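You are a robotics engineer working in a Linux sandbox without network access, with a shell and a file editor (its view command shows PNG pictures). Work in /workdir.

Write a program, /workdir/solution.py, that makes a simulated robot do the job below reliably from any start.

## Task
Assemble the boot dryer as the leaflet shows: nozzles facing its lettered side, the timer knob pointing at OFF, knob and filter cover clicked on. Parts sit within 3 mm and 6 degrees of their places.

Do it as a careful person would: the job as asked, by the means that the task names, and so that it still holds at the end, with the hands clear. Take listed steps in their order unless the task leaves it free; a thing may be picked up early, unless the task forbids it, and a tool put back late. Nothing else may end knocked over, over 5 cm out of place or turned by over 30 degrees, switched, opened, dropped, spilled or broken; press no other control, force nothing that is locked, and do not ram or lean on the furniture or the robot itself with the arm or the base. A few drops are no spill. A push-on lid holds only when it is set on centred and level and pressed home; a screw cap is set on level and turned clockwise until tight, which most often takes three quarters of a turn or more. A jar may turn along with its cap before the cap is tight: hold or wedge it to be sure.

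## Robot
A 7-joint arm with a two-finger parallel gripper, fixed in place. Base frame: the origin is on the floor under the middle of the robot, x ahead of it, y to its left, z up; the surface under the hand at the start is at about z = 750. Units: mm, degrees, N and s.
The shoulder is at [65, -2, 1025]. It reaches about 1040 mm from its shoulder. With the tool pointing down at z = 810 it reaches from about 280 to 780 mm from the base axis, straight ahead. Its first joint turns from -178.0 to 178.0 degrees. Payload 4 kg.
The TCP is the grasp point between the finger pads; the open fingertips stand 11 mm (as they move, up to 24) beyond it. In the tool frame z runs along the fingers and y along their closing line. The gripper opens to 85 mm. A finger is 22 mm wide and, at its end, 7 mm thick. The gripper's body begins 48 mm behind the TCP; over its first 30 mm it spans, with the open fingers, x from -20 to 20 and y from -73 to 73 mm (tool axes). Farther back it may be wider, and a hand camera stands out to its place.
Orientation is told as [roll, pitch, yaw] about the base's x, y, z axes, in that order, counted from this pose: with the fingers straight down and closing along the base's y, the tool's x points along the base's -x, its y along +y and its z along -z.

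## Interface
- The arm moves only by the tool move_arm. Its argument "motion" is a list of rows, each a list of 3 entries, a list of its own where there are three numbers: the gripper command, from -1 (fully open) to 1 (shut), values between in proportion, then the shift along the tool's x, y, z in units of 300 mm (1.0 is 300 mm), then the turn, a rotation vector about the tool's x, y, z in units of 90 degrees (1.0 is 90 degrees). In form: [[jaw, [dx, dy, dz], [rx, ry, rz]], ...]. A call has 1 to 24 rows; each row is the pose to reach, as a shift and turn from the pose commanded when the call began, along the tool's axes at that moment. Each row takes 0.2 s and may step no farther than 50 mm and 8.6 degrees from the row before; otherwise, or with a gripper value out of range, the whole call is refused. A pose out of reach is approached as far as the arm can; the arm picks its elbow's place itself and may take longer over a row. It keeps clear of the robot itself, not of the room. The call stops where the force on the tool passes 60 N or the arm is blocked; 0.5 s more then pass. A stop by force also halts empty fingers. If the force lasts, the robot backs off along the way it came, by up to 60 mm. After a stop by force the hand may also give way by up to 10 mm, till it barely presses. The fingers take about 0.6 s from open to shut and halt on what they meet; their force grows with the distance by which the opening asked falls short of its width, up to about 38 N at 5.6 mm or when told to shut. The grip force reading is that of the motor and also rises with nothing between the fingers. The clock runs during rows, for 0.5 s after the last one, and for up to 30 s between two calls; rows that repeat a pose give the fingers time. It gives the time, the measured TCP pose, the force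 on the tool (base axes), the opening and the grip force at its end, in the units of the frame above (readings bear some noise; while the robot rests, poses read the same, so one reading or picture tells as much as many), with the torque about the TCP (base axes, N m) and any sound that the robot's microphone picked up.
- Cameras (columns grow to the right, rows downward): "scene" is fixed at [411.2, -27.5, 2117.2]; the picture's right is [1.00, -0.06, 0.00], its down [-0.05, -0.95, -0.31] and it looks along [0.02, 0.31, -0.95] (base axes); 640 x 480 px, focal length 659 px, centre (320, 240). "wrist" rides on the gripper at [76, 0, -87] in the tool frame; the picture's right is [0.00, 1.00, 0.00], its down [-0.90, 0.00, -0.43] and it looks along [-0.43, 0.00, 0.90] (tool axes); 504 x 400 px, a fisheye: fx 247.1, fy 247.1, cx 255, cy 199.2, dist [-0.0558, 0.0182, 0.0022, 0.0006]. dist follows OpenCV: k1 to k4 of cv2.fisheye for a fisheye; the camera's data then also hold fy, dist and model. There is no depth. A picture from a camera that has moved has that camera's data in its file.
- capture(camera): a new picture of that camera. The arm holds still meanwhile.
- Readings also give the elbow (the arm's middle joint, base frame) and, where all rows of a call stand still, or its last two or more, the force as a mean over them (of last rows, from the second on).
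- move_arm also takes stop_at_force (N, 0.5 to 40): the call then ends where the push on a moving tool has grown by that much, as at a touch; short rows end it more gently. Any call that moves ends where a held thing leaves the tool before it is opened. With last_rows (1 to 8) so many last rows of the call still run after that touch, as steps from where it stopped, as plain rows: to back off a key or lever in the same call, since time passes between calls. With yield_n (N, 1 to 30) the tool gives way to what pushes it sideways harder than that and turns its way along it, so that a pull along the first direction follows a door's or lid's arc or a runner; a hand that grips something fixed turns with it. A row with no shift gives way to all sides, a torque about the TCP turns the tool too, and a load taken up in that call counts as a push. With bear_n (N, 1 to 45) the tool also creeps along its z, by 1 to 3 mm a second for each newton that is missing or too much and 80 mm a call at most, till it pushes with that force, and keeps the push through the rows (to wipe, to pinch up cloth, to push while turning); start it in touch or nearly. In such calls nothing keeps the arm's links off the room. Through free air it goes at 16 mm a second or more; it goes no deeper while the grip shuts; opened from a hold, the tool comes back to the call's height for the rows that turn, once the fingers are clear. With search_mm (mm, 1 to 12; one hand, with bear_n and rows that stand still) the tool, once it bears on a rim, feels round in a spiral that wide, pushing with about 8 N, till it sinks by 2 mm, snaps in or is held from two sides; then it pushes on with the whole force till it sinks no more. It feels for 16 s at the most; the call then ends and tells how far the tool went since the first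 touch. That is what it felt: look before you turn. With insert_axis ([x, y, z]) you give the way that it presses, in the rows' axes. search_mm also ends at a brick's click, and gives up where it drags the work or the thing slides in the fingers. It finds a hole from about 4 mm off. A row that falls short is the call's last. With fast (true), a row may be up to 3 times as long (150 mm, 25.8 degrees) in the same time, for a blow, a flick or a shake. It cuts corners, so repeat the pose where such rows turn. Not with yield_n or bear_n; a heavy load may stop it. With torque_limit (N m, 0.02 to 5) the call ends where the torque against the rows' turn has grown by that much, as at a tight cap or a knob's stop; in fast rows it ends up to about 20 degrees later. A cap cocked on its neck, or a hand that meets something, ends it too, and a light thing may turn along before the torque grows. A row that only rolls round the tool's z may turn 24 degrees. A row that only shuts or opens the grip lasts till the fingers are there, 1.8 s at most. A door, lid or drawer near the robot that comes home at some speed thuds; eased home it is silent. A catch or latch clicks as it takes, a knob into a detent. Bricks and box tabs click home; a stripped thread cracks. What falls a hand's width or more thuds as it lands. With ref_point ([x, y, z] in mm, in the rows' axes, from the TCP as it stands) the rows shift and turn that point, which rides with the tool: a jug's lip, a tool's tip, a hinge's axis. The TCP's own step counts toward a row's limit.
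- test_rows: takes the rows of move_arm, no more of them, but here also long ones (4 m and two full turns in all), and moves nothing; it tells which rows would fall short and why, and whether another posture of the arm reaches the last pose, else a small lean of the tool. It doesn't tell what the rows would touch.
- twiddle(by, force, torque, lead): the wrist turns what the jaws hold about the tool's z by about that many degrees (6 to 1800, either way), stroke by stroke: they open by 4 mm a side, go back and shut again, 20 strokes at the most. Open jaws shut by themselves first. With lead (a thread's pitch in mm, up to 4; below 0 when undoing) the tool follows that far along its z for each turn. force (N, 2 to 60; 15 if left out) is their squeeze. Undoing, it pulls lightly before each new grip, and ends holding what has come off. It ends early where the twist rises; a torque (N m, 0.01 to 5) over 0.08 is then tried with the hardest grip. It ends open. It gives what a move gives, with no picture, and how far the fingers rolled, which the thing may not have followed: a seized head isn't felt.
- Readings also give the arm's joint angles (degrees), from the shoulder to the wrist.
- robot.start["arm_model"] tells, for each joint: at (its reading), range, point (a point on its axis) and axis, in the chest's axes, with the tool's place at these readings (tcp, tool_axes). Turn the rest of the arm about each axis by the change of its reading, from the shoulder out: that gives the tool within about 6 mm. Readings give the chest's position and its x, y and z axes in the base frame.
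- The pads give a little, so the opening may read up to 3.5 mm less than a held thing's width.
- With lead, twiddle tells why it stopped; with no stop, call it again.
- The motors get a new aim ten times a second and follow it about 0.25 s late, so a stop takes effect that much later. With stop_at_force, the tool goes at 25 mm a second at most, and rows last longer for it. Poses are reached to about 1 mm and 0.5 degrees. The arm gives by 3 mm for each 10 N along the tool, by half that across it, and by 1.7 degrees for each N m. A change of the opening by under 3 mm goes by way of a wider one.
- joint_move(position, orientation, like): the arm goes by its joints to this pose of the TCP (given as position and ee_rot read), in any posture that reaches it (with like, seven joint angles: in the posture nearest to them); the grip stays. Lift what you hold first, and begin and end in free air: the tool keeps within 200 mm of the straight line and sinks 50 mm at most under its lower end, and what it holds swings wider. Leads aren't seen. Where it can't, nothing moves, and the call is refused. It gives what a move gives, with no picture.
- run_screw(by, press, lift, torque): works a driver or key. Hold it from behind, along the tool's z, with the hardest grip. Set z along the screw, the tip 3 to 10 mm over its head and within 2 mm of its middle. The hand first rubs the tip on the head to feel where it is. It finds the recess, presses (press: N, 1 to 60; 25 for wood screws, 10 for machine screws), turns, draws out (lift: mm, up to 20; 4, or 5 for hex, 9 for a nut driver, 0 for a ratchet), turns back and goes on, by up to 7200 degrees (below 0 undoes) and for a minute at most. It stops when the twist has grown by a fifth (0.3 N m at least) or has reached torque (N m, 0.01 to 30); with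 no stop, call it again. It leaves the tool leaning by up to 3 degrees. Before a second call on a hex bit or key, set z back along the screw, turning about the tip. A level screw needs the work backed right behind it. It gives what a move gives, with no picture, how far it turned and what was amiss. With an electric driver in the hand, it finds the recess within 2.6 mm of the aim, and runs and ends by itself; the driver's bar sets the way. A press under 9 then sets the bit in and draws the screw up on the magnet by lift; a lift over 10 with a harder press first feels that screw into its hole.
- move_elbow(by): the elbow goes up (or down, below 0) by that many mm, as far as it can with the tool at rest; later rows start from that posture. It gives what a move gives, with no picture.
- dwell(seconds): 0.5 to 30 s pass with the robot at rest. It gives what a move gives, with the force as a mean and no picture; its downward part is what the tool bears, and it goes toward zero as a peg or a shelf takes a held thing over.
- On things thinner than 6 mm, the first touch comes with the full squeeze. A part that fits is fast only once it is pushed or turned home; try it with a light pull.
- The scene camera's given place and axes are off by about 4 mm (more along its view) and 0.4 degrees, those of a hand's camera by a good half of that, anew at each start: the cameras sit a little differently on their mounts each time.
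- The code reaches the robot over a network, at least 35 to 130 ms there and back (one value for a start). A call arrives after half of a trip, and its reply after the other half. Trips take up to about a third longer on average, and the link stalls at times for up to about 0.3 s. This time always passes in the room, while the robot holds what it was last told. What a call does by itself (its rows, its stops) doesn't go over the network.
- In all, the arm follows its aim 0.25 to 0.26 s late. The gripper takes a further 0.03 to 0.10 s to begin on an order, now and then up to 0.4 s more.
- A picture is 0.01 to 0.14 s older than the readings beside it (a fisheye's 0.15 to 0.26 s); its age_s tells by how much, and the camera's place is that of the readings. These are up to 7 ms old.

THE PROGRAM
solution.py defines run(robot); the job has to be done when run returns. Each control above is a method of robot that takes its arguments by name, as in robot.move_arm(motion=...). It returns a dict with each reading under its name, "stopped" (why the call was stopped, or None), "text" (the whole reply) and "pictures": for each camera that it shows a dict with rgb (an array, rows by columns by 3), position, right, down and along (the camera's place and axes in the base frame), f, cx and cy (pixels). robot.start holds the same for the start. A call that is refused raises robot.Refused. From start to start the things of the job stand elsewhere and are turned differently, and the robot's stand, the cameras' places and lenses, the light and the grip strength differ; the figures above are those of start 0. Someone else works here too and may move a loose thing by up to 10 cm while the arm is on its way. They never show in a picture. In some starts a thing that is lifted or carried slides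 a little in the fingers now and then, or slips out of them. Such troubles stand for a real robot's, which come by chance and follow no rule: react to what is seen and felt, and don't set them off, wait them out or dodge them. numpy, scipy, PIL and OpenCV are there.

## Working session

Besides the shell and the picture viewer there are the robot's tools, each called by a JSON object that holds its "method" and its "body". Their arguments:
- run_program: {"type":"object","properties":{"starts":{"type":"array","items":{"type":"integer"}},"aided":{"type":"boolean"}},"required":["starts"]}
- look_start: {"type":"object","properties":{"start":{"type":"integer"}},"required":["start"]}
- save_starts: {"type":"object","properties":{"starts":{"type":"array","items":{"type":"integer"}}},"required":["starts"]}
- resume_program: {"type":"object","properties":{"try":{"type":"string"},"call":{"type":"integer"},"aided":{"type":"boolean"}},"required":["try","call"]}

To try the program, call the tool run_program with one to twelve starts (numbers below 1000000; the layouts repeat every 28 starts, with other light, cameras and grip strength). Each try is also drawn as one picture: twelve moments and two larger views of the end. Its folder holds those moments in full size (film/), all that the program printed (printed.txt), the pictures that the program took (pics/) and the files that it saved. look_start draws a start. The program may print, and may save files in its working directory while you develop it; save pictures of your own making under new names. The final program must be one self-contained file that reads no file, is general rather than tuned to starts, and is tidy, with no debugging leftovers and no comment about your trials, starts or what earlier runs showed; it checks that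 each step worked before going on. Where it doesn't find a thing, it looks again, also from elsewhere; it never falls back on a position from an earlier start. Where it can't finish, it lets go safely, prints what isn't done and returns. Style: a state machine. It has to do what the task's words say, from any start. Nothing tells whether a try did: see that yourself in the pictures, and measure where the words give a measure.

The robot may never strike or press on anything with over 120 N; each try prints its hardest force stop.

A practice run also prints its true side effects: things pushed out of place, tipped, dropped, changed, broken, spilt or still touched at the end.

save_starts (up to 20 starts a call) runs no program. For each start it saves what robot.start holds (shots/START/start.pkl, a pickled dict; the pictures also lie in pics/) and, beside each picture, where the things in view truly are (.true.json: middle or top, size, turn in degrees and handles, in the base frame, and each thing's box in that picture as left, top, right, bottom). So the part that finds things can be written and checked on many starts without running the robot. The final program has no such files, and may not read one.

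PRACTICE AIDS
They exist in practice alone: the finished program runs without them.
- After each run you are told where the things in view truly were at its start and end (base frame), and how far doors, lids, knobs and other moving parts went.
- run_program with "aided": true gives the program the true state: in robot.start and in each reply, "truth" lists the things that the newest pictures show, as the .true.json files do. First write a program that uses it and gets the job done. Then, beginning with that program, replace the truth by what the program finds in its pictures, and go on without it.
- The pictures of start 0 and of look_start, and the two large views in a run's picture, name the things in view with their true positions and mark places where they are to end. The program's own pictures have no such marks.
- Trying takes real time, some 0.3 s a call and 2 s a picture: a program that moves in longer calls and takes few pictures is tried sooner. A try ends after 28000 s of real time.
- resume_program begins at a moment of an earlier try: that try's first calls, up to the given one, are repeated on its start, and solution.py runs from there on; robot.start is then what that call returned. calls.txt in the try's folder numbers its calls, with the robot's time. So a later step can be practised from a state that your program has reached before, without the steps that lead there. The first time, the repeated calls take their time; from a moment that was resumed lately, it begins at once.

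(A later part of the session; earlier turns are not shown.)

```bash
cd /workdir && cat src/10_geom.py src/20_mesh.py src/30_kit.py
```

```text
import copy
import itertools
from dataclasses import dataclass, field
from enum import Enum, auto
from functools import cached_property, lru_cache

import cv2
import numpy as np
from scipy.ndimage import gaussian_filter
from scipy.spatial import ConvexHull
from scipy.spatial.transform import Rotation

# ----------------------------------------------------------------------------
# Rigid motions. A pose is a 4 x 4 matrix; lengths in mm, angles in degrees.
# ----------------------------------------------------------------------------

UP = np.array([0.0, 0.0, 1.0])
TOOL_DOWN = np.diag([-1.0, 1.0, -1.0])


def pose(position=(0, 0, 0), rotation=None):
    result = np.eye(4)
    result[:3, 3] = position
    if rotation is not None:
        result[:3, :3] = rotation
    return result


def turn(vector):
    """Rotation matrix of a rotation vector."""
    return cv2.Rodrigues(np.radians(np.asarray(vector, float)))[0]


def turn_vector(rotation):
    return Rotation.from_matrix(rotation[:3, :3]).as_rotvec(degrees=True)


def yawed(angle):
    return turn([0, 0, angle])


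def inverse(frame):
    return pose(-frame[:3, :3].T @ frame[:3, 3], frame[:3, :3].T)


def apply(frame, points):
    """The points moved by a pose; with a stack of poses, one set of points for each."""
    origin = frame[:3, 3] if frame.ndim == 2 else frame[:, None, :3, 3]
    return np.asarray(points) @ np.swapaxes(frame[..., :3, :3], -1, -2) + origin


def nudged(frame, change, about):
    """frame after a shift and a turn (six numbers) along the axes of the pose about."""
    return about @ pose(change[:3], turn(change[3:6])) @ inverse(about) @ frame


def shifted(frame, offset):
    result = frame.copy()
    result[..., :3, 3] += offset
    return result


def unit(vectors):
    return vectors / (np.linalg.norm(vectors, axis=-1, keepdims=True) + 1e-12)


def wrap(angle):
    return (angle + 180.0) % 360.0 - 180.0


def heading(vector):
    return np.degrees(np.arctan2(vector[..., 1], vector[..., 0]))


def tilt_of(frame):
    return np.degrees(np.arccos(np.clip(frame[..., 2, 2], -1, 1)))


def tipped(up):
    """The least rotation that makes a direction point up."""
    up = unit(np.asarray(up, float))
    return turn(unit(np.cross(up, UP)) * np.degrees(np.arccos(up[2])))


def flat_distance(a, b):
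    return np.linalg.norm(np.asarray(a)[..., :2] - np.asarray(b)[..., :2], axis=-1)


# ----------------------------------------------------------------------------
# Shapes: surfaces lofted through rings, with a rough colour for each band.
# ----------------------------------------------------------------------------

BACKDROP = (165, 165, 165)
HOLE = (25, 25, 25)


def ring(radius, z, at=(0, 0), sides=40):
    angles = np.arange(sides) * 2 * np.pi / sides
    return np.c_[at[0] + radius * np.cos(angles), at[1] + radius * np.sin(angles), np.full(sides, z)]


def oval(ahead, z, tilt, half_width, half_depth, sides=40):
    """A cross-section of a duct that bends towards -y."""
    section = ring(1.0, 0.0, sides=sides) * (half_width, half_depth, 0)
    return apply(pose((0, -ahead, z), turn([tilt, 0, 0])), section)


def lathe(profile, at=(0, 0), sides=40):
    """A loft from rows of (radius, height, colour of the band up to the next row)."""
    return [(ring(r, float(z), at, sides), colour) for r, z, colour in profile]


def block(low, high, colour=None):
    (x0, y0, z0), (x1, y1, z1) = low, high
    corners = np.array([[x0, y0], [x1, y0], [x1, y1], [x0, y1]], float)
    middle = np.tile(corners.mean(0), (4, 1))
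    levels = ((middle, z0), (corners, z0), (corners, z1), (middle, z1))
    return [(np.c_[xy, np.full(4, z)], colour) for xy, z in levels]


class Shape:
    """A mesh of quads. Bands without a colour hide things but give no edges."""

    def __init__(self, *lofts):
        self.lofts = lofts
        quads, colours, edges = [], [], []
        for loft in lofts:
            first, sides = len(quads), len(loft[0][0])
            for band, ((low, colour), (high, _)) in enumerate(zip(loft, loft[1:])):
                for k in range(sides):
                    n, here = (k + 1) % sides, len(quads)
                    quads.append([low[k], low[n], high[n], high[k]])
                    colours.append(colour or (np.nan,) * 3)
                    edges.append((low[n], high[n], here, first + band * sides + n))
                    if band:
                        edges.append((low[k], low[n], here - sides, here))
        self.quads, self.colours = np.array(quads), np.array(colours, float)
        self.normals = unit(np.cross(self.quads[:, 2] - self.quads[:, 0], self.quads[:, 3] - self.quads[:, 1]))
        self.middles = self.quads.mean(1)
        self.ends = np.array([edge[:2] for edge in edges])
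        self.faces = np.array([edge[2:] for edge in edges])
        self.corners = np.unique(self.quads.reshape(-1, 3), axis=0)
        self.centre = (self.corners.min(0) + self.corners.max(0)) / 2
        self.radius = np.linalg.norm(self.corners - self.centre, axis=1).max()

    def moved_lofts(self, frame):
        return [[(apply(frame, points), colour) for points, colour in loft] for loft in self.lofts]

    @cached_property
    def cloud(self):
        """Points spread over the surface, for clearance checks."""
        spacing = 4.0 if self.radius < 100 else 7.0
        points = []
        for a, b, c, d in self.quads:
            across = max(np.linalg.norm(b - a), np.linalg.norm(c - d))
            s = np.linspace(0, 1, int(across / spacing) + 2)[:, None, None]
            t = np.linspace(0, 1, int(np.linalg.norm(d - a) / spacing) + 2)[None, :, None]
            points.append(((a + s * (b - a)) * (1 - t) + (d + s * (c - d)) * t).reshape(-1, 3))
        points = np.vstack(points)
        points = points[np.argsort(-points[:, 2])]
        return points[np.unique(np.round(points / spacing), axis=0, return_index=True)[1]]

    def facing(self, eye):
        return np.sum(self.normals * (eye - self.middles), 1) > 0

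    def outline(self, eye, spacing):
        """Points on the edges that face eye, with their tangents, the way into the nearer
        band, its colour, the colour step towards it, and whether they stand against the backdrop."""
        front = self.facing(eye)
        a, b = self.faces.T
        near, far = np.where(front[a], a, b), np.where(front[a], b, a)
        outer = (front[a] != front[b]) & np.any(self.colours[far] != HOLE, 1)
        step = self.colours[near] - np.where(outer[:, None], BACKDROP, self.colours[far])
        keep = np.flatnonzero(front[near] & (np.nan_to_num(np.abs(step)).max(1) > 0))
        span = self.ends[keep, 1] - self.ends[keep, 0]
        run = np.r_[0, np.cumsum(np.linalg.norm(span, axis=1))]
        along = np.arange(spacing / 2, run[-1], spacing)
        index = np.searchsorted(run, along, side="right") - 1
        share = (along - run[index]) / np.diff(run)[index]
        edge = keep[index]
        points = self.ends[edge, 0] + span[index] * share[:, None]
        inward = unit(self.middles[near[edge]] - self.ends[edge].mean(1))
        return points, unit(span[index]), inward, self.colours[near[edge]], step[edge], outer[edge]

    def hides(self, eye, points):
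        """Which of the points lie behind this shape as seen from eye."""
        rays = points - eye
        reach = np.linalg.norm(rays, axis=1)
        rays = rays / reach[:, None]
        hidden = np.zeros(len(points), bool)
        near = np.linalg.norm(np.cross(rays, self.centre - eye), axis=1) < self.radius
        if near.any():
            front = self.facing(eye)
            corners, normals = self.quads[front] - eye, self.normals[front]
            inside = np.ones((near.sum(), len(corners)), bool)
            for k in range(4):
                inside &= rays[near] @ np.cross(corners[:, k - 1], corners[:, k]).T <= 1e-9
            ray, face = np.nonzero(inside)
            ray = np.flatnonzero(near)[ray]
            slope = np.minimum(np.sum(rays[ray] * normals[face], 1), -1e-9)
            depth = np.sum(corners[face, 0] * normals[face], 1) / slope
            hidden[ray[depth < reach[ray] - 3]] = True
        return hidden


# ----------------------------------------------------------------------------
# The kit. Every part has its origin under its axis; nozzle mouths, the knob's
# pointer and the base's lettered side all face -y.
# ----------------------------------------------------------------------------

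GREY, TEAL, ORANGE = (115, 115, 115), (45, 100, 100), (215, 85, 30)
BLACK, BLUE, RED = (40, 40, 40), (45, 75, 150), (150, 45, 45)
COLLAR, PAPER = (70, 70, 70), (235, 235, 235)
DECK_HEIGHT = 52.0
DECK_HALF = np.array([115.0, 75.0])
SOCKETS = [(-80, -43), (80, -43), (-80, 43), (80, 43)]
WELL, SHAFT = (0, 36), (0, -40)
UPRIGHT, ON_SIDE, INVERTED = np.eye(3), turn([90, 0, 0]), turn([180, 0, 0])


def spigot(colour):
    shade = tuple(value // 2 for value in colour)
    return lathe([(12.8, 17, HOLE), (12.8, 0, colour), (13.5, 0, colour), (14.8, 2, colour), (14.8, 16, shade),
                  (19, 16, colour)])


def tube_shape(height, colour):
    top = [(19, height - 0.4, colour), (15.3, height - 0.4, HOLE), (15.3, 17, HOLE), (12.8, 17, HOLE)]
    return Shape(spigot(colour) + lathe(top))


def puck_shape(radius, height, colour):
    return Shape(lathe([(0, 0, colour), (radius, 0, colour), (radius, height - 0.8, colour),
                        (radius - 0.8, height, colour), (0, height, colour)]))


def nozzle_shape():
    sections = [(0, 36.4, 0, 19, 19), (2.2, 50, 22, 19.5, 17.6), (12, 64.2, 48, 20.7, 14.4),
                (27.2, 73.9, 56, 20.8, 9.8), (35.6, 76.9, 70, 19.2, 8.2)]
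    mouth = [(35.6, 76.9, 70, 17.2, 6.2), (35.6, 76.9, 70, 0, 0)]
    return Shape(lathe([(0, 17, HOLE)]) + spigot(ORANGE) + [(oval(*s), ORANGE) for s in sections]
                 + [(oval(*s), HOLE) for s in mouth])


def base_shape():
    def collar(outer, inner, top, at):
        return lathe([(0, DECK_HEIGHT, COLLAR), (outer, DECK_HEIGHT, COLLAR), (outer, top, COLLAR),
                      (inner, top, HOLE), (inner, DECK_HEIGHT, HOLE), (0, DECK_HEIGHT, HOLE)], at)

    shaft = lathe([(0, DECK_HEIGHT, None), (3, DECK_HEIGHT, None), (3, 66, None), (0, 66, None)], SHAFT, 6)
    return Shape(block((*-DECK_HALF, 0), (*DECK_HALF, DECK_HEIGHT - 0.2)), shaft,
                 collar(25, 21, 73, WELL), *(collar(21, 15.8, 69, at) for at in SOCKETS))


def leaflet_shape():
    def level(half, y, z, depth):
        return np.array([[-half, y, z], [half, y, z], [half, y + depth, z], [-half, y + depth, z]], float), PAPER

    sheet = [level(0, -96, 0, 0), level(210, -96, 0, 2), level(210, 52, 265, 2), level(0, 52, 265, 0)]
    return Shape(sheet, block((-130, 15, 0), (130, 96, 150)))


@dataclass(frozen=True)
class Hold:
    """A point of a part that the pads can take between them."""
    height: float
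    overshoot: float            # how far the fingertips go past it
    ahead: float = 0.0
    tilt: float = 0.0           # of the part's cross-section there
    round: bool = True          # if not, the pads must be on the part's left and right


@dataclass(frozen=True, eq=False)
class Kind:
    name: str
    shape: Shape
    colour: tuple = None
    width: float = 0.0          # between the pads
    holds: tuple = ()           # the best first
    rests: tuple = (UPRIGHT, ON_SIDE, INVERTED)     # its ways to lie on the table
    directed: bool = False      # its turn about the vertical matters
    clicks: bool = False


# The directions in a fallen nozzle that may point up: on a side, on its back, or on its mouth.
NOZZLE_RESTS = [(1, -0.1, 0), (-1, -0.1, 0), (0.5, -0.85, -0.2), (-0.5, -0.85, -0.2), (0, -0.97, -0.25),
                (0, -0.74, -0.67), (0, 0.94, 0.33)]

FILTER = Kind("odour filter", puck_shape(20, 34, BLACK), BLACK, 40, (Hold(26, 9), Hold(26, 4), Hold(17, 5)),
              (UPRIGHT, ON_SIDE))
COVER = Kind("filter cover", puck_shape(28.5, 24, BLUE), BLUE, 57, (Hold(14, 9), Hold(17, 7), Hold(7, 7)),
             clicks=True)
KNOB = Kind("timer knob", puck_shape(15.7, 18, RED), RED, 32, (Hold(11, 7), Hold(15, 6), Hold(3, 6)),
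            directed=True, clicks=True)
TUBE = Kind("air tube", tube_shape(96, GREY), GREY, 38, (Hold(76, 15), Hold(62, 9), Hold(32, 9)))
EXTENSION = Kind("extension tube", tube_shape(66, TEAL), TEAL, 38, (Hold(47, 15), Hold(44, 8), Hold(28, 8)))
NOZZLE = Kind("nozzle", nozzle_shape(), ORANGE, 40,
              (Hold(48, 16, 2, round=False), Hold(60, 14, 10, round=False), Hold(29, 6), Hold(50, 8, 2.2, 22)),
              (UPRIGHT, *map(tipped, NOZZLE_RESTS)), directed=True)
BASE = Kind("base", base_shape())
LEAFLET = Kind("leaflet", leaflet_shape())
WELL_RIM = Shape(lathe([(25, 73, COLLAR), (21, 73, HOLE), (21, DECK_HEIGHT, HOLE)], WELL))


@dataclass(frozen=True, eq=False)
class Seat:
    kind: Kind
    at: tuple
    height: float   # of the seated part's underside
    depth: float    # how far it slides in after it meets the rim
    hover: float    # how far above its place it can be moved sideways

    @property
    def frame(self):
        return pose((*self.at, self.height))


# The leaflet's steps in their order; seats within one step may be filled in any order.
STEPS = [
    [Seat(FILTER, WELL, 52, 22, 28)],
    [Seat(COVER, WELL, 66, 8, 26)],
    [Seat(KNOB, SHAFT, 53, 13, 19)],
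    [Seat(TUBE, at, 54, 16, 22) for at in SOCKETS],
    [Seat(EXTENSION, at, 134, 16, 22) for at in SOCKETS[2:]],
    [Seat(NOZZLE, at, 134, 16, 22) for at in SOCKETS[:2]],
    [Seat(NOZZLE, at, 184, 16, 22) for at in SOCKETS[2:]],
]
SEATS = [seat for step in STEPS for seat in step]
PART_KINDS = (FILTER, COVER, KNOB, TUBE, EXTENSION, NOZZLE)


@dataclass(eq=False)
class Thing:
    kind: Kind
    frame: np.ndarray
    propped: bool = False       # it does not lie freely on the table

    @property
    def centre(self):
        return apply(self.frame, self.kind.shape.centre)

    @property
    def upright(self):
        return tilt_of(self.frame) < 10

    @property
    def ready(self):
        """Whether it may go straight to its seat; parts that are pressed on are first stood upright."""
        return self.upright or not self.kind.clicks

    @property
    def reversed(self):
        """The pose of a round part turned end over end."""
        return self.frame @ pose(2 * self.kind.shape.centre, INVERTED)

    @property
    def body(self):
        return self.kind.shape, self.frame


@lru_cache(maxsize=4)
def dryer_shape(seats):
    """The base with the parts of these seats on it."""
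    return Shape(*BASE.shape.lofts, *(loft for seat in seats for loft in seat.kind.shape.moved_lofts(seat.frame)))


def resting_pose(kind, rotation, place, floor):
    """The part so turned, with its middle over place and its lowest point on the floor."""
    origin = np.r_[place[:2], 0] - rotation @ kind.shape.centre
    origin[2] = floor - (kind.shape.corners @ rotation[2]).min()
    return pose(origin, rotation)


# ----------------------------------------------------------------------------
# The hand, as boxes in the tool frame.
# ----------------------------------------------------------------------------

FULL_OPENING = 85.0
CAMERA_IN_TOOL = pose((75.7, 0, -86.6), turn([0, -25.47, 0]) @ yawed(90))


def tip_length(opening):
    """How far the fingertips stand beyond the TCP; they swing on 57 mm links."""
    return np.sqrt(57.15 ** 2 - (opening / 2 - 5) ** 2) - 32.1


def finger_boxes(opening):
    y, tip = opening / 2, tip_length(opening)
    right = [((-11, y, tip - 7), (11, y + 7.5, tip)),
             ((-11, y, tip - 39), (11, y + 13.5, tip - 6)),
             ((-16, y - 2, tip - 52), (16, y + 31, tip - 38)),
             ((-19, max(y - 14, 0), -50), (19, min(y + 44, 75), tip - 50))]
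    left = [((x0, -y1, z0), (x1, -y0, z1)) for (x0, y0, z0), (x1, y1, z1) in right]
    return right + left + [((-20, -75, -100), (20, 75, -48)), ((-32, -42, -102), (32, 42, -78))]


HOUSING_BOXES = [((60, -14, -114), (98, 14, -80)), ((35, -10, -125), (70, 10, -98)),
                 ((35, -46, -168), (78, 46, -133)), ((-55, -18, -119), (-30, 18, -80)),
                 ((-39, -39, -135), (39, 39, -98)), ((-45, -45, -360), (45, 45, -135))]


@lru_cache(maxsize=32)
def hand_shape(opening):
    """What of the hand can hide things from the camera."""
    def level(z, inner, outer):
        return np.array([[-19, inner, z], [19, inner, z], [19, outer, z], [-19, outer, z]], float), None

    y, tip, boxes = opening / 2, tip_length(opening), finger_boxes(opening)
    link = [level(-52, 11, 11), level(-52, 11, 75), level(tip - 38, y + 1, y + 33), level(tip - 38, y + 1, y + 1)]
    other_link = [(points * (-1, -1, 1), None) for points, _ in link]
    return Shape(link, other_link, block((-15, -75, -100), (15, 75, -48)), *(block(*boxes[k]) for k in (0, 1, 4, 5)))
```

```bash
cd /workdir && cat src/40_vision.py src/45_find.py
```

```text
# ----------------------------------------------------------------------------
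# Vision: the outline of a shape is matched to the edges in pictures.
# A "body" is a pair of a shape and its pose.
# ----------------------------------------------------------------------------

FISHEYE_HALF_ANGLE = np.radians(58)


def sample(image, pixels):
    flat = pixels.reshape(-1, 2).astype(np.float32)
    grid = np.resize(flat, (len(flat) // 1024 + 1, 1024, 2)) if len(flat) else np.zeros((1, 1, 2), np.float32)
    values = cv2.remap(image, grid, None, cv2.INTER_LINEAR, borderMode=cv2.BORDER_REPLICATE)
    return values.reshape(-1, *image.shape[2:])[:len(flat)].reshape(pixels.shape[:-1] + image.shape[2:])


def ramp(values, zero, one):
    return np.clip((values - zero) / (one - zero), 0, 1)


def chroma(rgb):
    rgb = np.asarray(rgb, np.float32)
    level = rgb.mean(-1, keepdims=True)
    return (rgb - level) / (level + 12)


def likeness(rgb, colour):
    """From 0 to 1, how well each pixel could be a lit or shaded patch of that colour."""
    seen, wanted = chroma(rgb), chroma(colour)
    strength, full = np.linalg.norm(seen, axis=-1), np.linalg.norm(wanted)
    if full > 0.1:
        return ramp(unit(seen) @ unit(wanted), 0.85, 0.94) * ramp(strength / full, 0.2, 0.4)
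    level = rgb.mean(-1)
    return ramp(strength, 0.3, 0.2) * ramp(level, colour[0] + 70, colour[0] + 40) * ramp(level / colour[0], 0, 0.2)


class View:
    """A picture. lens holds the camera's correction: shift, turn, and focal length in per cent."""

    def __init__(self, picture, lens, opening=None):
        rgb = np.asarray(picture["rgb"], np.float32)
        height, width = rgb.shape[:2]
        typical = np.percentile(rgb[:height * 3 // 5, width // 5:-width // 5].reshape(-1, 3), 60, axis=0)
        cast = np.clip(typical / typical.mean(), 0.87, 1.15)
        self.rgb = rgb * np.float32(150 / np.clip(typical.mean(), 100, 220) / cast)
        axes = Rotation.from_matrix(np.c_[picture["right"], picture["down"], picture["along"]]).as_matrix()
        self.given = pose(picture["position"], axes)
        self.focal = np.array([picture["f"], picture.get("fy", picture["f"])])
        self.middle = np.array([picture["cx"], picture["cy"]])
        self.size = np.array([width, height])
        self.dist = picture["dist"] if picture.get("model") == "fisheye" else None
        self.lens = lens
        self.tool = self.given @ inverse(CAMERA_IN_TOOL)
        self.blockers = [] if opening is None else [(hand_shape(round(np.clip(opening, 0, 85))), self.tool)]
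        self.light_backdrop = True
        self._blurred, self._like = {}, {}

    def of_held_part(self):
        """The same picture in the tool frame, where anything may lie behind an outline."""
        view = copy.copy(self)
        view.given, view.tool, view.light_backdrop = CAMERA_IN_TOOL, np.eye(4), False
        view.blockers = [(shape, view.tool) for shape, _ in self.blockers]
        return view

    def frame(self, lens=None):
        lens = self.lens if lens is None else lens
        return self.given @ pose(lens[:3], turn(lens[3:6]))

    @property
    def eye(self):
        return self.frame()[:3, 3]

    def project(self, points, lens=None):
        lens = self.lens if lens is None else lens
        local = apply(inverse(self.frame(lens)), points)
        if self.dist is None:
            scale = 1 / np.maximum(local[..., 2], 1.0)
        else:
            off_axis = np.hypot(local[..., 0], local[..., 1]) + 1e-9
            angle = np.arctan2(off_axis, local[..., 2])
            scale = angle * np.polyval([*self.dist[::-1], 1], angle ** 2) / off_axis
        return self.middle + self.focal * (1 + lens[6] / 100) * local[..., :2] * scale[..., None]

    def mm_per_pixel(self, point):
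        return np.linalg.norm(point - self.eye) / self.focal[0]

    def in_picture(self, pixels):
        inside = np.all((pixels > 3) & (pixels < self.size - 4), -1)
        if self.dist is not None:
            inside &= np.linalg.norm(pixels - self.middle, axis=-1) < self.focal[0] * FISHEYE_HALF_ANGLE
        return inside

    def sees(self, points, bodies=()):
        seen = self.in_picture(self.project(points))
        for shape, frame in (*self.blockers, *bodies):
            back = inverse(frame)
            seen[seen] = ~shape.hides(apply(back, self.eye), apply(back, points[seen]))
        return seen

    def blurred(self, sigma):
        """The picture and its gradients along columns and rows, blurred by about sigma pixels."""
        sigma = 0.7 * 1.4 ** max(0, round(np.log(sigma / 0.7) / np.log(1.4)))
        if sigma not in self._blurred:
            image = cv2.GaussianBlur(self.rgb, (0, 0), sigma)
            slopes = [cv2.Sobel(image, -1, dx, 1 - dx, scale=(sigma + 0.6) / 8) for dx in (1, 0)]
            self._blurred[sigma] = image, *slopes
        return self._blurred[sigma]

    @cached_property
    def light(self):
        """The picture in proportion to the light, where the lens's blur does not displace edges."""
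        return cv2.GaussianBlur(self.rgb ** 2, (0, 0), 0.7)

    def like(self, colour):
        if colour not in self._like:
            self._like[colour] = likeness(self.blurred(0.7)[0], colour).astype(np.float32)
        return self._like[colour]

    def rectified(self, frame, half, cell):
        """The picture on the xy plane of frame (rows along y), and the points of that grid."""
        ticks = np.arange(-half, half + cell / 2, cell)
        points = apply(frame, np.dstack([*np.meshgrid(ticks, ticks), np.zeros((len(ticks),) * 2)]))
        return sample(self.blurred(0.7)[0], self.project(points)), points


class Outline:
    """The visible edge points of a body in one view."""

    def __init__(self, view, body, others, spacing):
        shape, frame = body
        back = inverse(frame)
        eye = apply(back, view.eye)
        points, tangents, inward, colours, step, outer = shape.outline(eye, spacing)
        exposed = ~shape.hides(eye, points)
        placed = apply(frame, points)
        pixels = view.project(placed)
        along = unit(view.project(apply(frame, points + tangents / 10)) - pixels)
        normals = np.c_[along[:, 1], -along[:, 0]]
        normals *= np.sign(np.sum(normals * (view.project(apply(frame, points + inward / 10)) - pixels), 1))[:, None]
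        keep = exposed & view.sees(placed, others)
        grey = step.mean(1, keepdims=True)
        self.view, self.share = view, keep.sum() / max(exposed.sum(), 1)
        self.points, self.pixels, self.normals, self.outer = points[keep], pixels[keep], normals[keep], outer[keep]
        self.tint = unit(step - 0.7 * grey)[keep]
        self.either_way = (outer & (np.abs(step).max(1) < (60 if view.light_backdrop else 255)))[keep]
        self.fills = [(colour, self.outer & np.all(colours[keep] == colour, 1))
                      for colour in set(map(tuple, colours[keep & outer])) - {HOLE}]

    def __len__(self):
        return len(self.points)

    def filled(self, pixels, inward):
        """From 0 to 1, whether the body's colour begins at these pixels (rows of one per point)."""
        fill = np.ones(pixels.shape[:-1])
        for colour, which in self.fills:
            like, step = self.view.like(colour), self.normals[which] * inward
            fill[:, which] = sample(like, pixels[:, which] + step)
            if np.ptp(colour) and not self.view.light_backdrop:
                fill[:, which] *= 1 - 0.7 * sample(like, pixels[:, which] - 2 * step)
        return fill

    def contrast(self, slopes):
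        """The strength of colour slopes (rows of one per point) as edges of the expected kind."""
        return np.where(self.either_way, np.linalg.norm(slopes, axis=-1), np.sum(slopes * self.tint, -1))

    def agreement(self, frames, blur):
        """For each pose and point, from 0 to 1, how well the picture shows the expected edge."""
        pixels = self.view.project(apply(frames, self.points))
        gx, gy = (sample(image, pixels) for image in self.view.blurred(blur)[1:])
        nx, ny = self.normals.T[..., None]
        across, along = np.maximum(self.contrast(gx * nx + gy * ny), 0), self.contrast(gx * ny - gy * nx)
        fill = self.filled(pixels, 1.3 + blur)
        return across ** 2 / (across ** 2 + along ** 2 + 30) * fill * self.view.in_picture(pixels)

    def edges(self, reach):
        """The offset along each normal to the fitting edge, NaN where there is none."""
        ticks = np.arange(-reach - 0.5, reach + 0.51, 0.25)
        profile = sample(self.view.light, self.pixels[:, None] + self.normals[:, None] * ticks[:, None])
        profile = profile / (2 * np.sqrt(profile.mean((1, 2), keepdims=True)) + 10)
        slope = self.contrast(np.swapaxes(profile[:, 4:] - profile[:, :-4], 0, 1)).T
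        ticks, before, here, after = ticks[3:-3], slope[:, :-2], slope[:, 1:-1], slope[:, 2:]
        peaks = (here >= before) & (here > after) & (here > 4) & (self.outer[:, None] | (np.abs(ticks) <= 2))
        peaks &= self.filled(self.pixels + self.normals * ticks[:, None, None], 1.5).T > 0.25
        merit = np.where(peaks, np.sqrt(np.abs(here)) * np.exp(-1.4 * (ticks / reach) ** 2), 0)
        best = np.arange(len(merit)), merit.argmax(1)
        bend = np.minimum(before[best] - 2 * here[best] + after[best], -1e-6)
        offsets = ticks[best[1]] + 0.125 * (before[best] - after[best]) / bend
        return np.where(merit[best] > 0, offsets, np.nan)


def outlines(views, body, others=(), pixels_apart=2.0):
    """The body's outlines in the views that show a fair part of it."""
    shape, frame = body
    found = []
    for view in views:
        spacing = max(pixels_apart * view.mm_per_pixel(apply(frame, shape.centre)), shape.radius / 40)
        outline = Outline(view, body, others, spacing)
        if len(outline) >= 10 and outline.share > 0.15:
            found.append(outline)
    return found


def best_of(views, body, frames, step, others=()):
    """Of poses near the body's own and about step mm apart, the best match and its score."""
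    scores, weight = np.zeros(len(frames)), 1e-9
    for outline in outlines(views, body, others, 3.0):
        blur = 0.5 * step / outline.view.mm_per_pixel(apply(body[1], body[0].centre))
        scores += outline.agreement(frames, blur).mean(1) * outline.share
        weight += outline.share
    best = scores.argmax()
    return frames[best], scores[best] / weight


def slid_about(frame, about, xs, ys, zs):
    """The pose shifted over a grid along the axes of about."""
    offsets = np.array(list(itertools.product(xs, ys, zs))) @ about[:3, :3].T
    frames = np.tile(frame, (len(offsets), 1, 1))
    frames[:, :3, 3] += offsets
    return frames


def span(half, step):
    return np.arange(-(half // step), half // step + 1) * step


def fit(views, body, about, slack, others=(), reaches=(3.0, 2.0, 1.5), lens_slack=None):
    """Refine a pose. slack is how far it may shift and turn along the axes of about.
    With lens_slack the correction of the views' camera is refined along with it."""
    shape, start = body
    lens = views[0].lens
    slack = np.r_[slack, np.zeros(7) if lens_slack is None else lens_slack]
    free = np.flatnonzero(slack)
    guess = np.r_[np.zeros(6), lens]
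    for reach in reaches:
        matches = []
        for outline in outlines(views, (shape, nudged(start, guess, about)), others):
            offsets = outline.edges(reach)
            hit = ~np.isnan(offsets)
            targets = outline.pixels[hit] + outline.normals[hit] * offsets[hit, None]
            matches.append((outline.view, outline.points[hit], outline.normals[hit], targets))
        count = sum(len(match[1]) for match in matches)
        if count < 10:
            break

        def misses(values):
            frame, trial = nudged(start, values, about), None if lens_slack is None else values[6:]
            return np.concatenate([np.sum(normals * (view.project(apply(frame, points), trial) - targets), 1)
                                   for view, points, normals, targets in matches])

        for _ in range(3):
            miss = misses(guess)
            slopes = np.array([misses(guess + 0.01 * np.eye(13)[k]) - miss for k in free]).T / 0.01
            weights = min(1, 40 * len(matches) / count) / 0.3 ** 2 / (1 + (4 * miss / reach) ** 2)
            normal = slopes.T @ (slopes * weights[:, None]) + np.diag(slack[free] ** -2.0)
            guess[free] -= np.linalg.solve(normal, slopes.T @ (miss * weights) + guess[free] / slack[free] ** 2)
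        if lens_slack is not None:
            lens[:] = guess[6:]
    return nudged(start, guess, about)


def quality(views, body, others=()):
    """From 0 to 1, how much of the outline the views confirm; and how many whole views that makes."""
    score, weight = 0.0, 1e-9
    for outline in outlines(views, body, others):
        sharp = np.abs(np.nan_to_num(outline.edges(2.0), nan=9)) < 1.0
        score += outline.share * np.mean(sharp * outline.agreement(body[1][None], 0.7)[0])
        weight += outline.share
    return score / weight, weight


# ----------------------------------------------------------------------------
# Finding things on the table.
# ----------------------------------------------------------------------------

CELL = 4.0
LEVEL = np.eye(4)


def darkness(rgb, cells):
    """How much darker each spot of a rectified picture is than its surroundings."""
    level = rgb.max(-1)
    around = cv2.morphologyEx(level, cv2.MORPH_CLOSE, cv2.getStructuringElement(cv2.MORPH_ELLIPSE, (cells, cells)))
    return 1 - level / (around + 1)


def peaks(score, points, least, apart, most):
    """The points at the highest local maxima of a score map."""
    top = (score >= cv2.dilate(score, np.ones((3, 3)))) & (score > least)
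    found = []
    for point in points[top][np.argsort(-score[top])]:
        if all(flat_distance(point, other) > apart for other in found):
            found.append(point)
            if len(found) == most:
                break
    return found


def top_face(view, kind, frame):
    """The picture of a round part's top, the places of its pixels on the part, and which of them show it."""
    radius, _, height = kind.shape.corners.max(0)
    patch, points = view.rectified(frame @ pose((0, 0, height)), radius, radius / 60)
    flat = apply(inverse(frame), points)[..., :2]
    seen = view.sees(points.reshape(-1, 3)).reshape(flat.shape[:2])
    return patch, flat, seen & (np.linalg.norm(flat, axis=-1) < 0.88 * radius)


def right_way_round(view, part):
    """The pose of the knob or the cover, reversed if the end in view calls for it."""
    facing = unit(view.eye - part.centre) @ part.frame[:3, 2]
    top_in_view, bottom_in_view = (part.frame, part.reversed) if facing > 0 else (part.reversed, part.frame)
    patch, flat, face = top_face(view, part.kind, top_in_view)
    if abs(facing) < 0.6 or face.mean() < 0.4:
        return part.frame
    if part.kind is KNOB:
        bore = np.linalg.norm(flat, axis=-1) < 2.5
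        is_top = np.median(patch[bore][:, 0]) > 0.65 * np.median(patch[face][:, 0])
    else:
        is_top = np.mean(darkness(patch, 11)[face] > 0.12) > 0.12
    return top_in_view if is_top else bottom_in_view


def pointer_heading(view, frame):
    """The direction of the white line on the knob's top in the knob's frame, or None."""
    patch, flat, face = top_face(view, KNOB, frame)
    if face.mean() < 0.3:
        return None
    white = np.where(face, patch[..., 1:].mean(-1) - np.median(patch[face][:, 1:]), 0)
    count, labels = cv2.connectedComponents((white > max(0.45 * white.max(), 15)).astype(np.uint8))
    line = labels == max(range(1, count), key=lambda label: white[labels == label].sum(), default=-1)
    if line.sum() < 20:
        return None
    middle = np.average(flat[line], 0, white[line])
    spreads, axes = np.linalg.eigh(np.cov(flat[line].T, aweights=white[line]))
    along = axes[:, 1] * np.sign(axes[:, 1] @ middle)
    if not (2 < spreads[1] ** 0.5 < 5.5 and spreads[1] > 3 * spreads[0] and along @ unit(middle) > 0.93):
        return None
    return heading(along)


class TableMap:
    """A square of the table as some views show it, at the height of a level plane."""

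    def __init__(self, views, middle, half, height, others=()):
        self.patches, self.seen = [], []
        for view in views:
            patch, self.points = view.rectified(pose((*middle[:2], height)), half, CELL)
            coarse = self.points[::3, ::3]
            seen = view.sees(coarse.reshape(-1, 3), others).reshape(coarse.shape[:2]).astype(np.float32)
            self.patches.append(patch)
            self.seen.append(cv2.resize(seen, patch.shape[:2]) > 0.9)
        self.times_seen = np.sum(self.seen, 0)

    def mean(self, measure, blur):
        total = sum(measure(patch) * seen for patch, seen in zip(self.patches, self.seen))
        return cv2.GaussianBlur(np.float32(total / (self.times_seen + 0.3)), (0, 0), blur / CELL)

    def bare(self):
        """Where some view shows nothing but the smooth, grey table top."""
        found = False
        for patch, seen in zip(self.patches, self.seen):
            level = patch.mean(-1)
            rough = cv2.morphologyEx(level, cv2.MORPH_GRADIENT, np.ones((3, 3))) > 0.16 * level
            found = found | seen & ~rough & (level > 100) & (np.linalg.norm(chroma(patch), axis=-1) < 0.1)
        return found


def scan(views, shape, starts, half, step, others=()):
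    """The best match among the start poses, each slid over the table by up to half."""
    ticks = span(half, step)
    return max((best_of(views, (shape, start), slid_about(start, LEVEL, ticks, ticks, [0]), step, others)
                for start in starts), key=lambda match: match[1])


def turned_about(frame, point, angles):
    return [nudged(frame, [0, 0, 0, 0, 0, angle], pose(point)) for angle in angles]


def find_base(views, floor):
    """The pose of the empty base, found by its five dark collars; or None."""
    collars = np.array([(*np.subtract(at, WELL), 0) for at in SOCKETS])
    angles = np.arange(0, 360, 3)
    guesses = []
    for view in views:
        table = TableMap([view], view.eye, 640, floor + 64)
        dark = table.mean(lambda patch: darkness(patch, 19), 8)
        for well in peaks(dark, table.points, 0.3, 30, 40):
            places = np.array([well + collars @ yawed(angle).T for angle in angles])
            scores = sample(dark, (places - table.points[0, 0])[..., :2] / CELL).min(1)
            rotation = yawed(angles[scores.argmax()])
            guesses.append((scores.max(), pose(np.r_[well[:2], floor] - rotation @ (*WELL, 0), rotation)))
    for _, frame in sorted(guesses, key=lambda guess: -guess[0])[:4]:
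        frame = scan(views, BASE.shape, turned_about(frame, frame[:3, 3], span(4, 2)), 9, 3)[0]
        frame = fit(views, (BASE.shape, frame), frame, [5, 5, 3, 0, 0, 3])
        score, weight = quality(views, (BASE.shape, frame))
        if score > 0.45 and weight > 0.6:
            return frame
    return None


def find_leaflet(views, base):
    """The pose of the leaflet, which stands near the base and roughly faces it; or None."""
    matches = []
    for angle in range(0, 360, 5):
        facing = pose(base[:3, 3], yawed(angle))
        start = facing @ pose((0, 270, 0))
        frames = slid_about(start, facing, span(180, 15), span(120, 10), [0])
        matches.append(best_of(views, (LEAFLET.shape, start), frames, 12))
    best, best_score = None, 0.3
    for frame, _ in sorted(matches, key=lambda match: -match[1])[:8]:
        frame = scan(views, LEAFLET.shape, turned_about(frame, frame[:3, 3], span(3, 1.5)), 12, 4)[0]
        frame = fit(views, (LEAFLET.shape, frame), frame, [5, 5, 0, 0, 0, 2])
        score = quality(views, (LEAFLET.shape, frame))[0]
        if score > best_score:
            best, best_score = frame, score
    return best


def refit(views, thing, others, slack=4.0):
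    """The part's pose refined on the table, and how well the views confirm it."""
    spin = 8 if thing.kind is NOZZLE or tilt_of(thing.frame) % 180 > 1 else 0
    freedom = [slack, slack, 1, 2, 2, spin] if thing.propped else [slack, slack, 0, 0, 0, spin]
    frame = fit(views, thing.body, pose(thing.centre), freedom, others)
    return frame, *quality(views, (thing.kind.shape, frame), others)


def likely_places(views, kind, top, middle, half, floor, others, most):
    """Where the views show the kind's colour at all heights up to top."""
    def measure(patch):
        return likeness(patch, kind.colour) * (1 if np.ptp(kind.colour) else 2.5 * darkness(patch, 19))

    shares = (0.2, 0.6, 0.97) if top > 60 else (0.5,)
    tables = [TableMap(views, middle, half, floor + share * top, others) for share in shares]
    score = np.prod([table.mean(measure, 6) for table in tables], 0) ** (1 / len(tables))
    return peaks(score, tables[0].points, 0.25, 30, most)


def find_parts(views, kind, rests, middle, half, floor, others, most):
    """Parts of a kind in a square of the table, as (score, thing), the best first."""
    found = []
    for rest in rests:
        top = np.ptp(kind.shape.corners @ rest[2])
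        angles = range(0, 360, 15) if kind is NOZZLE or rest is ON_SIDE else [0]
        for place in likely_places(views, kind, top, middle, half, floor, others, most):
            near = sorted(views, key=lambda view: np.linalg.norm(view.eye - place))[:5]
            starts = [resting_pose(kind, yawed(angle) @ rest, place, floor) for angle in angles]
            frame, rough = scan(near, kind.shape, starts, 18, 3, others)
            if rough > 0.2:
                frame, score, weight = refit(near, Thing(kind, frame), others)
                found.append((score * weight / (weight + 0.2), Thing(kind, frame)))
    return sorted(found, key=lambda match: -match[0])


def find_dryer(views, dryer, others):
    """The pose of a dryer that has been moved some way from where it was; or None."""
    shape, before = dryer
    starts = [start for place in slid_about(before, LEVEL, span(120, 60), span(120, 60), [0])
              for start in turned_about(place, place[:3, 3], span(48, 6))]
    frame = scan(views, shape, starts, 30, 6, others)[0]
    frame = scan(views, shape, turned_about(frame, frame[:3, 3], span(4, 2)), 9, 3, others)[0]
    frame = fit(views, (shape, frame), frame, [5, 5, 0.3, 0, 0, 3], others)
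    return frame if quality(views, (shape, frame), others)[0] > 0.45 else None


class GripGauge:
    """Tells how a part sits in the fingers, by comparison with a picture taken just after the grasp."""

    def __init__(self, view, part, grip):
        self.kind, self.pads = part.kind, pose((0, 0, tip_length(part.kind.width) - 12))
        view = view.of_held_part()
        self.first_grip, self.bias = grip, np.eye(4)
        self.first_score, apparent = self.match(view, grip)
        if self.first_score > 0.45:
            self.bias = inverse(apparent) @ grip
        elif part.kind is NOZZLE or not part.upright:
            score, found = self.search(view, grip)
            if score > 0.45:
                self.first_grip, self.first_score = found, score
        self.first_score = max(self.first_score, 0.45)

    def match(self, view, start):
        slack = [3, 0.7, 3, 1.5, 1.5, 1.5] if self.kind is NOZZLE else [3, 0.4, 3, 0.7, 1.5, 0]
        frame = fit([view], (self.kind.shape, start), self.pads, slack)
        return quality([view], (self.kind.shape, frame))[0], frame

    def search(self, view, grip):
        """The best match if the part may have slid and swung between the pads, and a nozzle also rocked."""
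        shape, ticks = self.kind.shape, span(6, 1.2)
        changes = [[x, 0, z, 0, angle, 0] for x, z, angle in itertools.product((-6, 6), (-6, 6, 18), span(24, 3))]
        if self.kind is NOZZLE:
            changes += [[0, 0, 0, *angles] for angles in itertools.product(span(12, 4), (-6, 0, 6), span(12, 4))]
        starts = (nudged(grip, change, self.pads) for change in changes)
        rough = sorted((best_of([view], (shape, start), slid_about(start, self.pads, ticks, [0], ticks), 1.2)
                        for start in starts), key=lambda match: -match[1])
        doubt = 0.002 if shape.radius > 35 else 0.006      # per degree; a squat part's outline hardly shows a tilt
        matches = [self.match(view, frame) for frame in (grip, *(frame for frame, _ in rough[:12]))]
        return max(((score - doubt * np.linalg.norm(turn_vector(frame @ inverse(grip))), frame)
                    for score, frame in matches), key=lambda match: match[0])

    def score(self, view, grip):
        return quality([view.of_held_part()], (self.kind.shape, grip @ inverse(self.bias)))[0]

    def confirms(self, view, grip):
        return self.score(view, grip) > 0.7 * self.first_score

    def measure(self, view, grip):
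        """The part's pose in the tool frame if it has clearly moved from grip, else None."""
        score, found = self.search(view.of_held_part(), grip @ inverse(self.bias))
        return found @ self.bias if score > 1.3 * self.score(view, grip) else None
```

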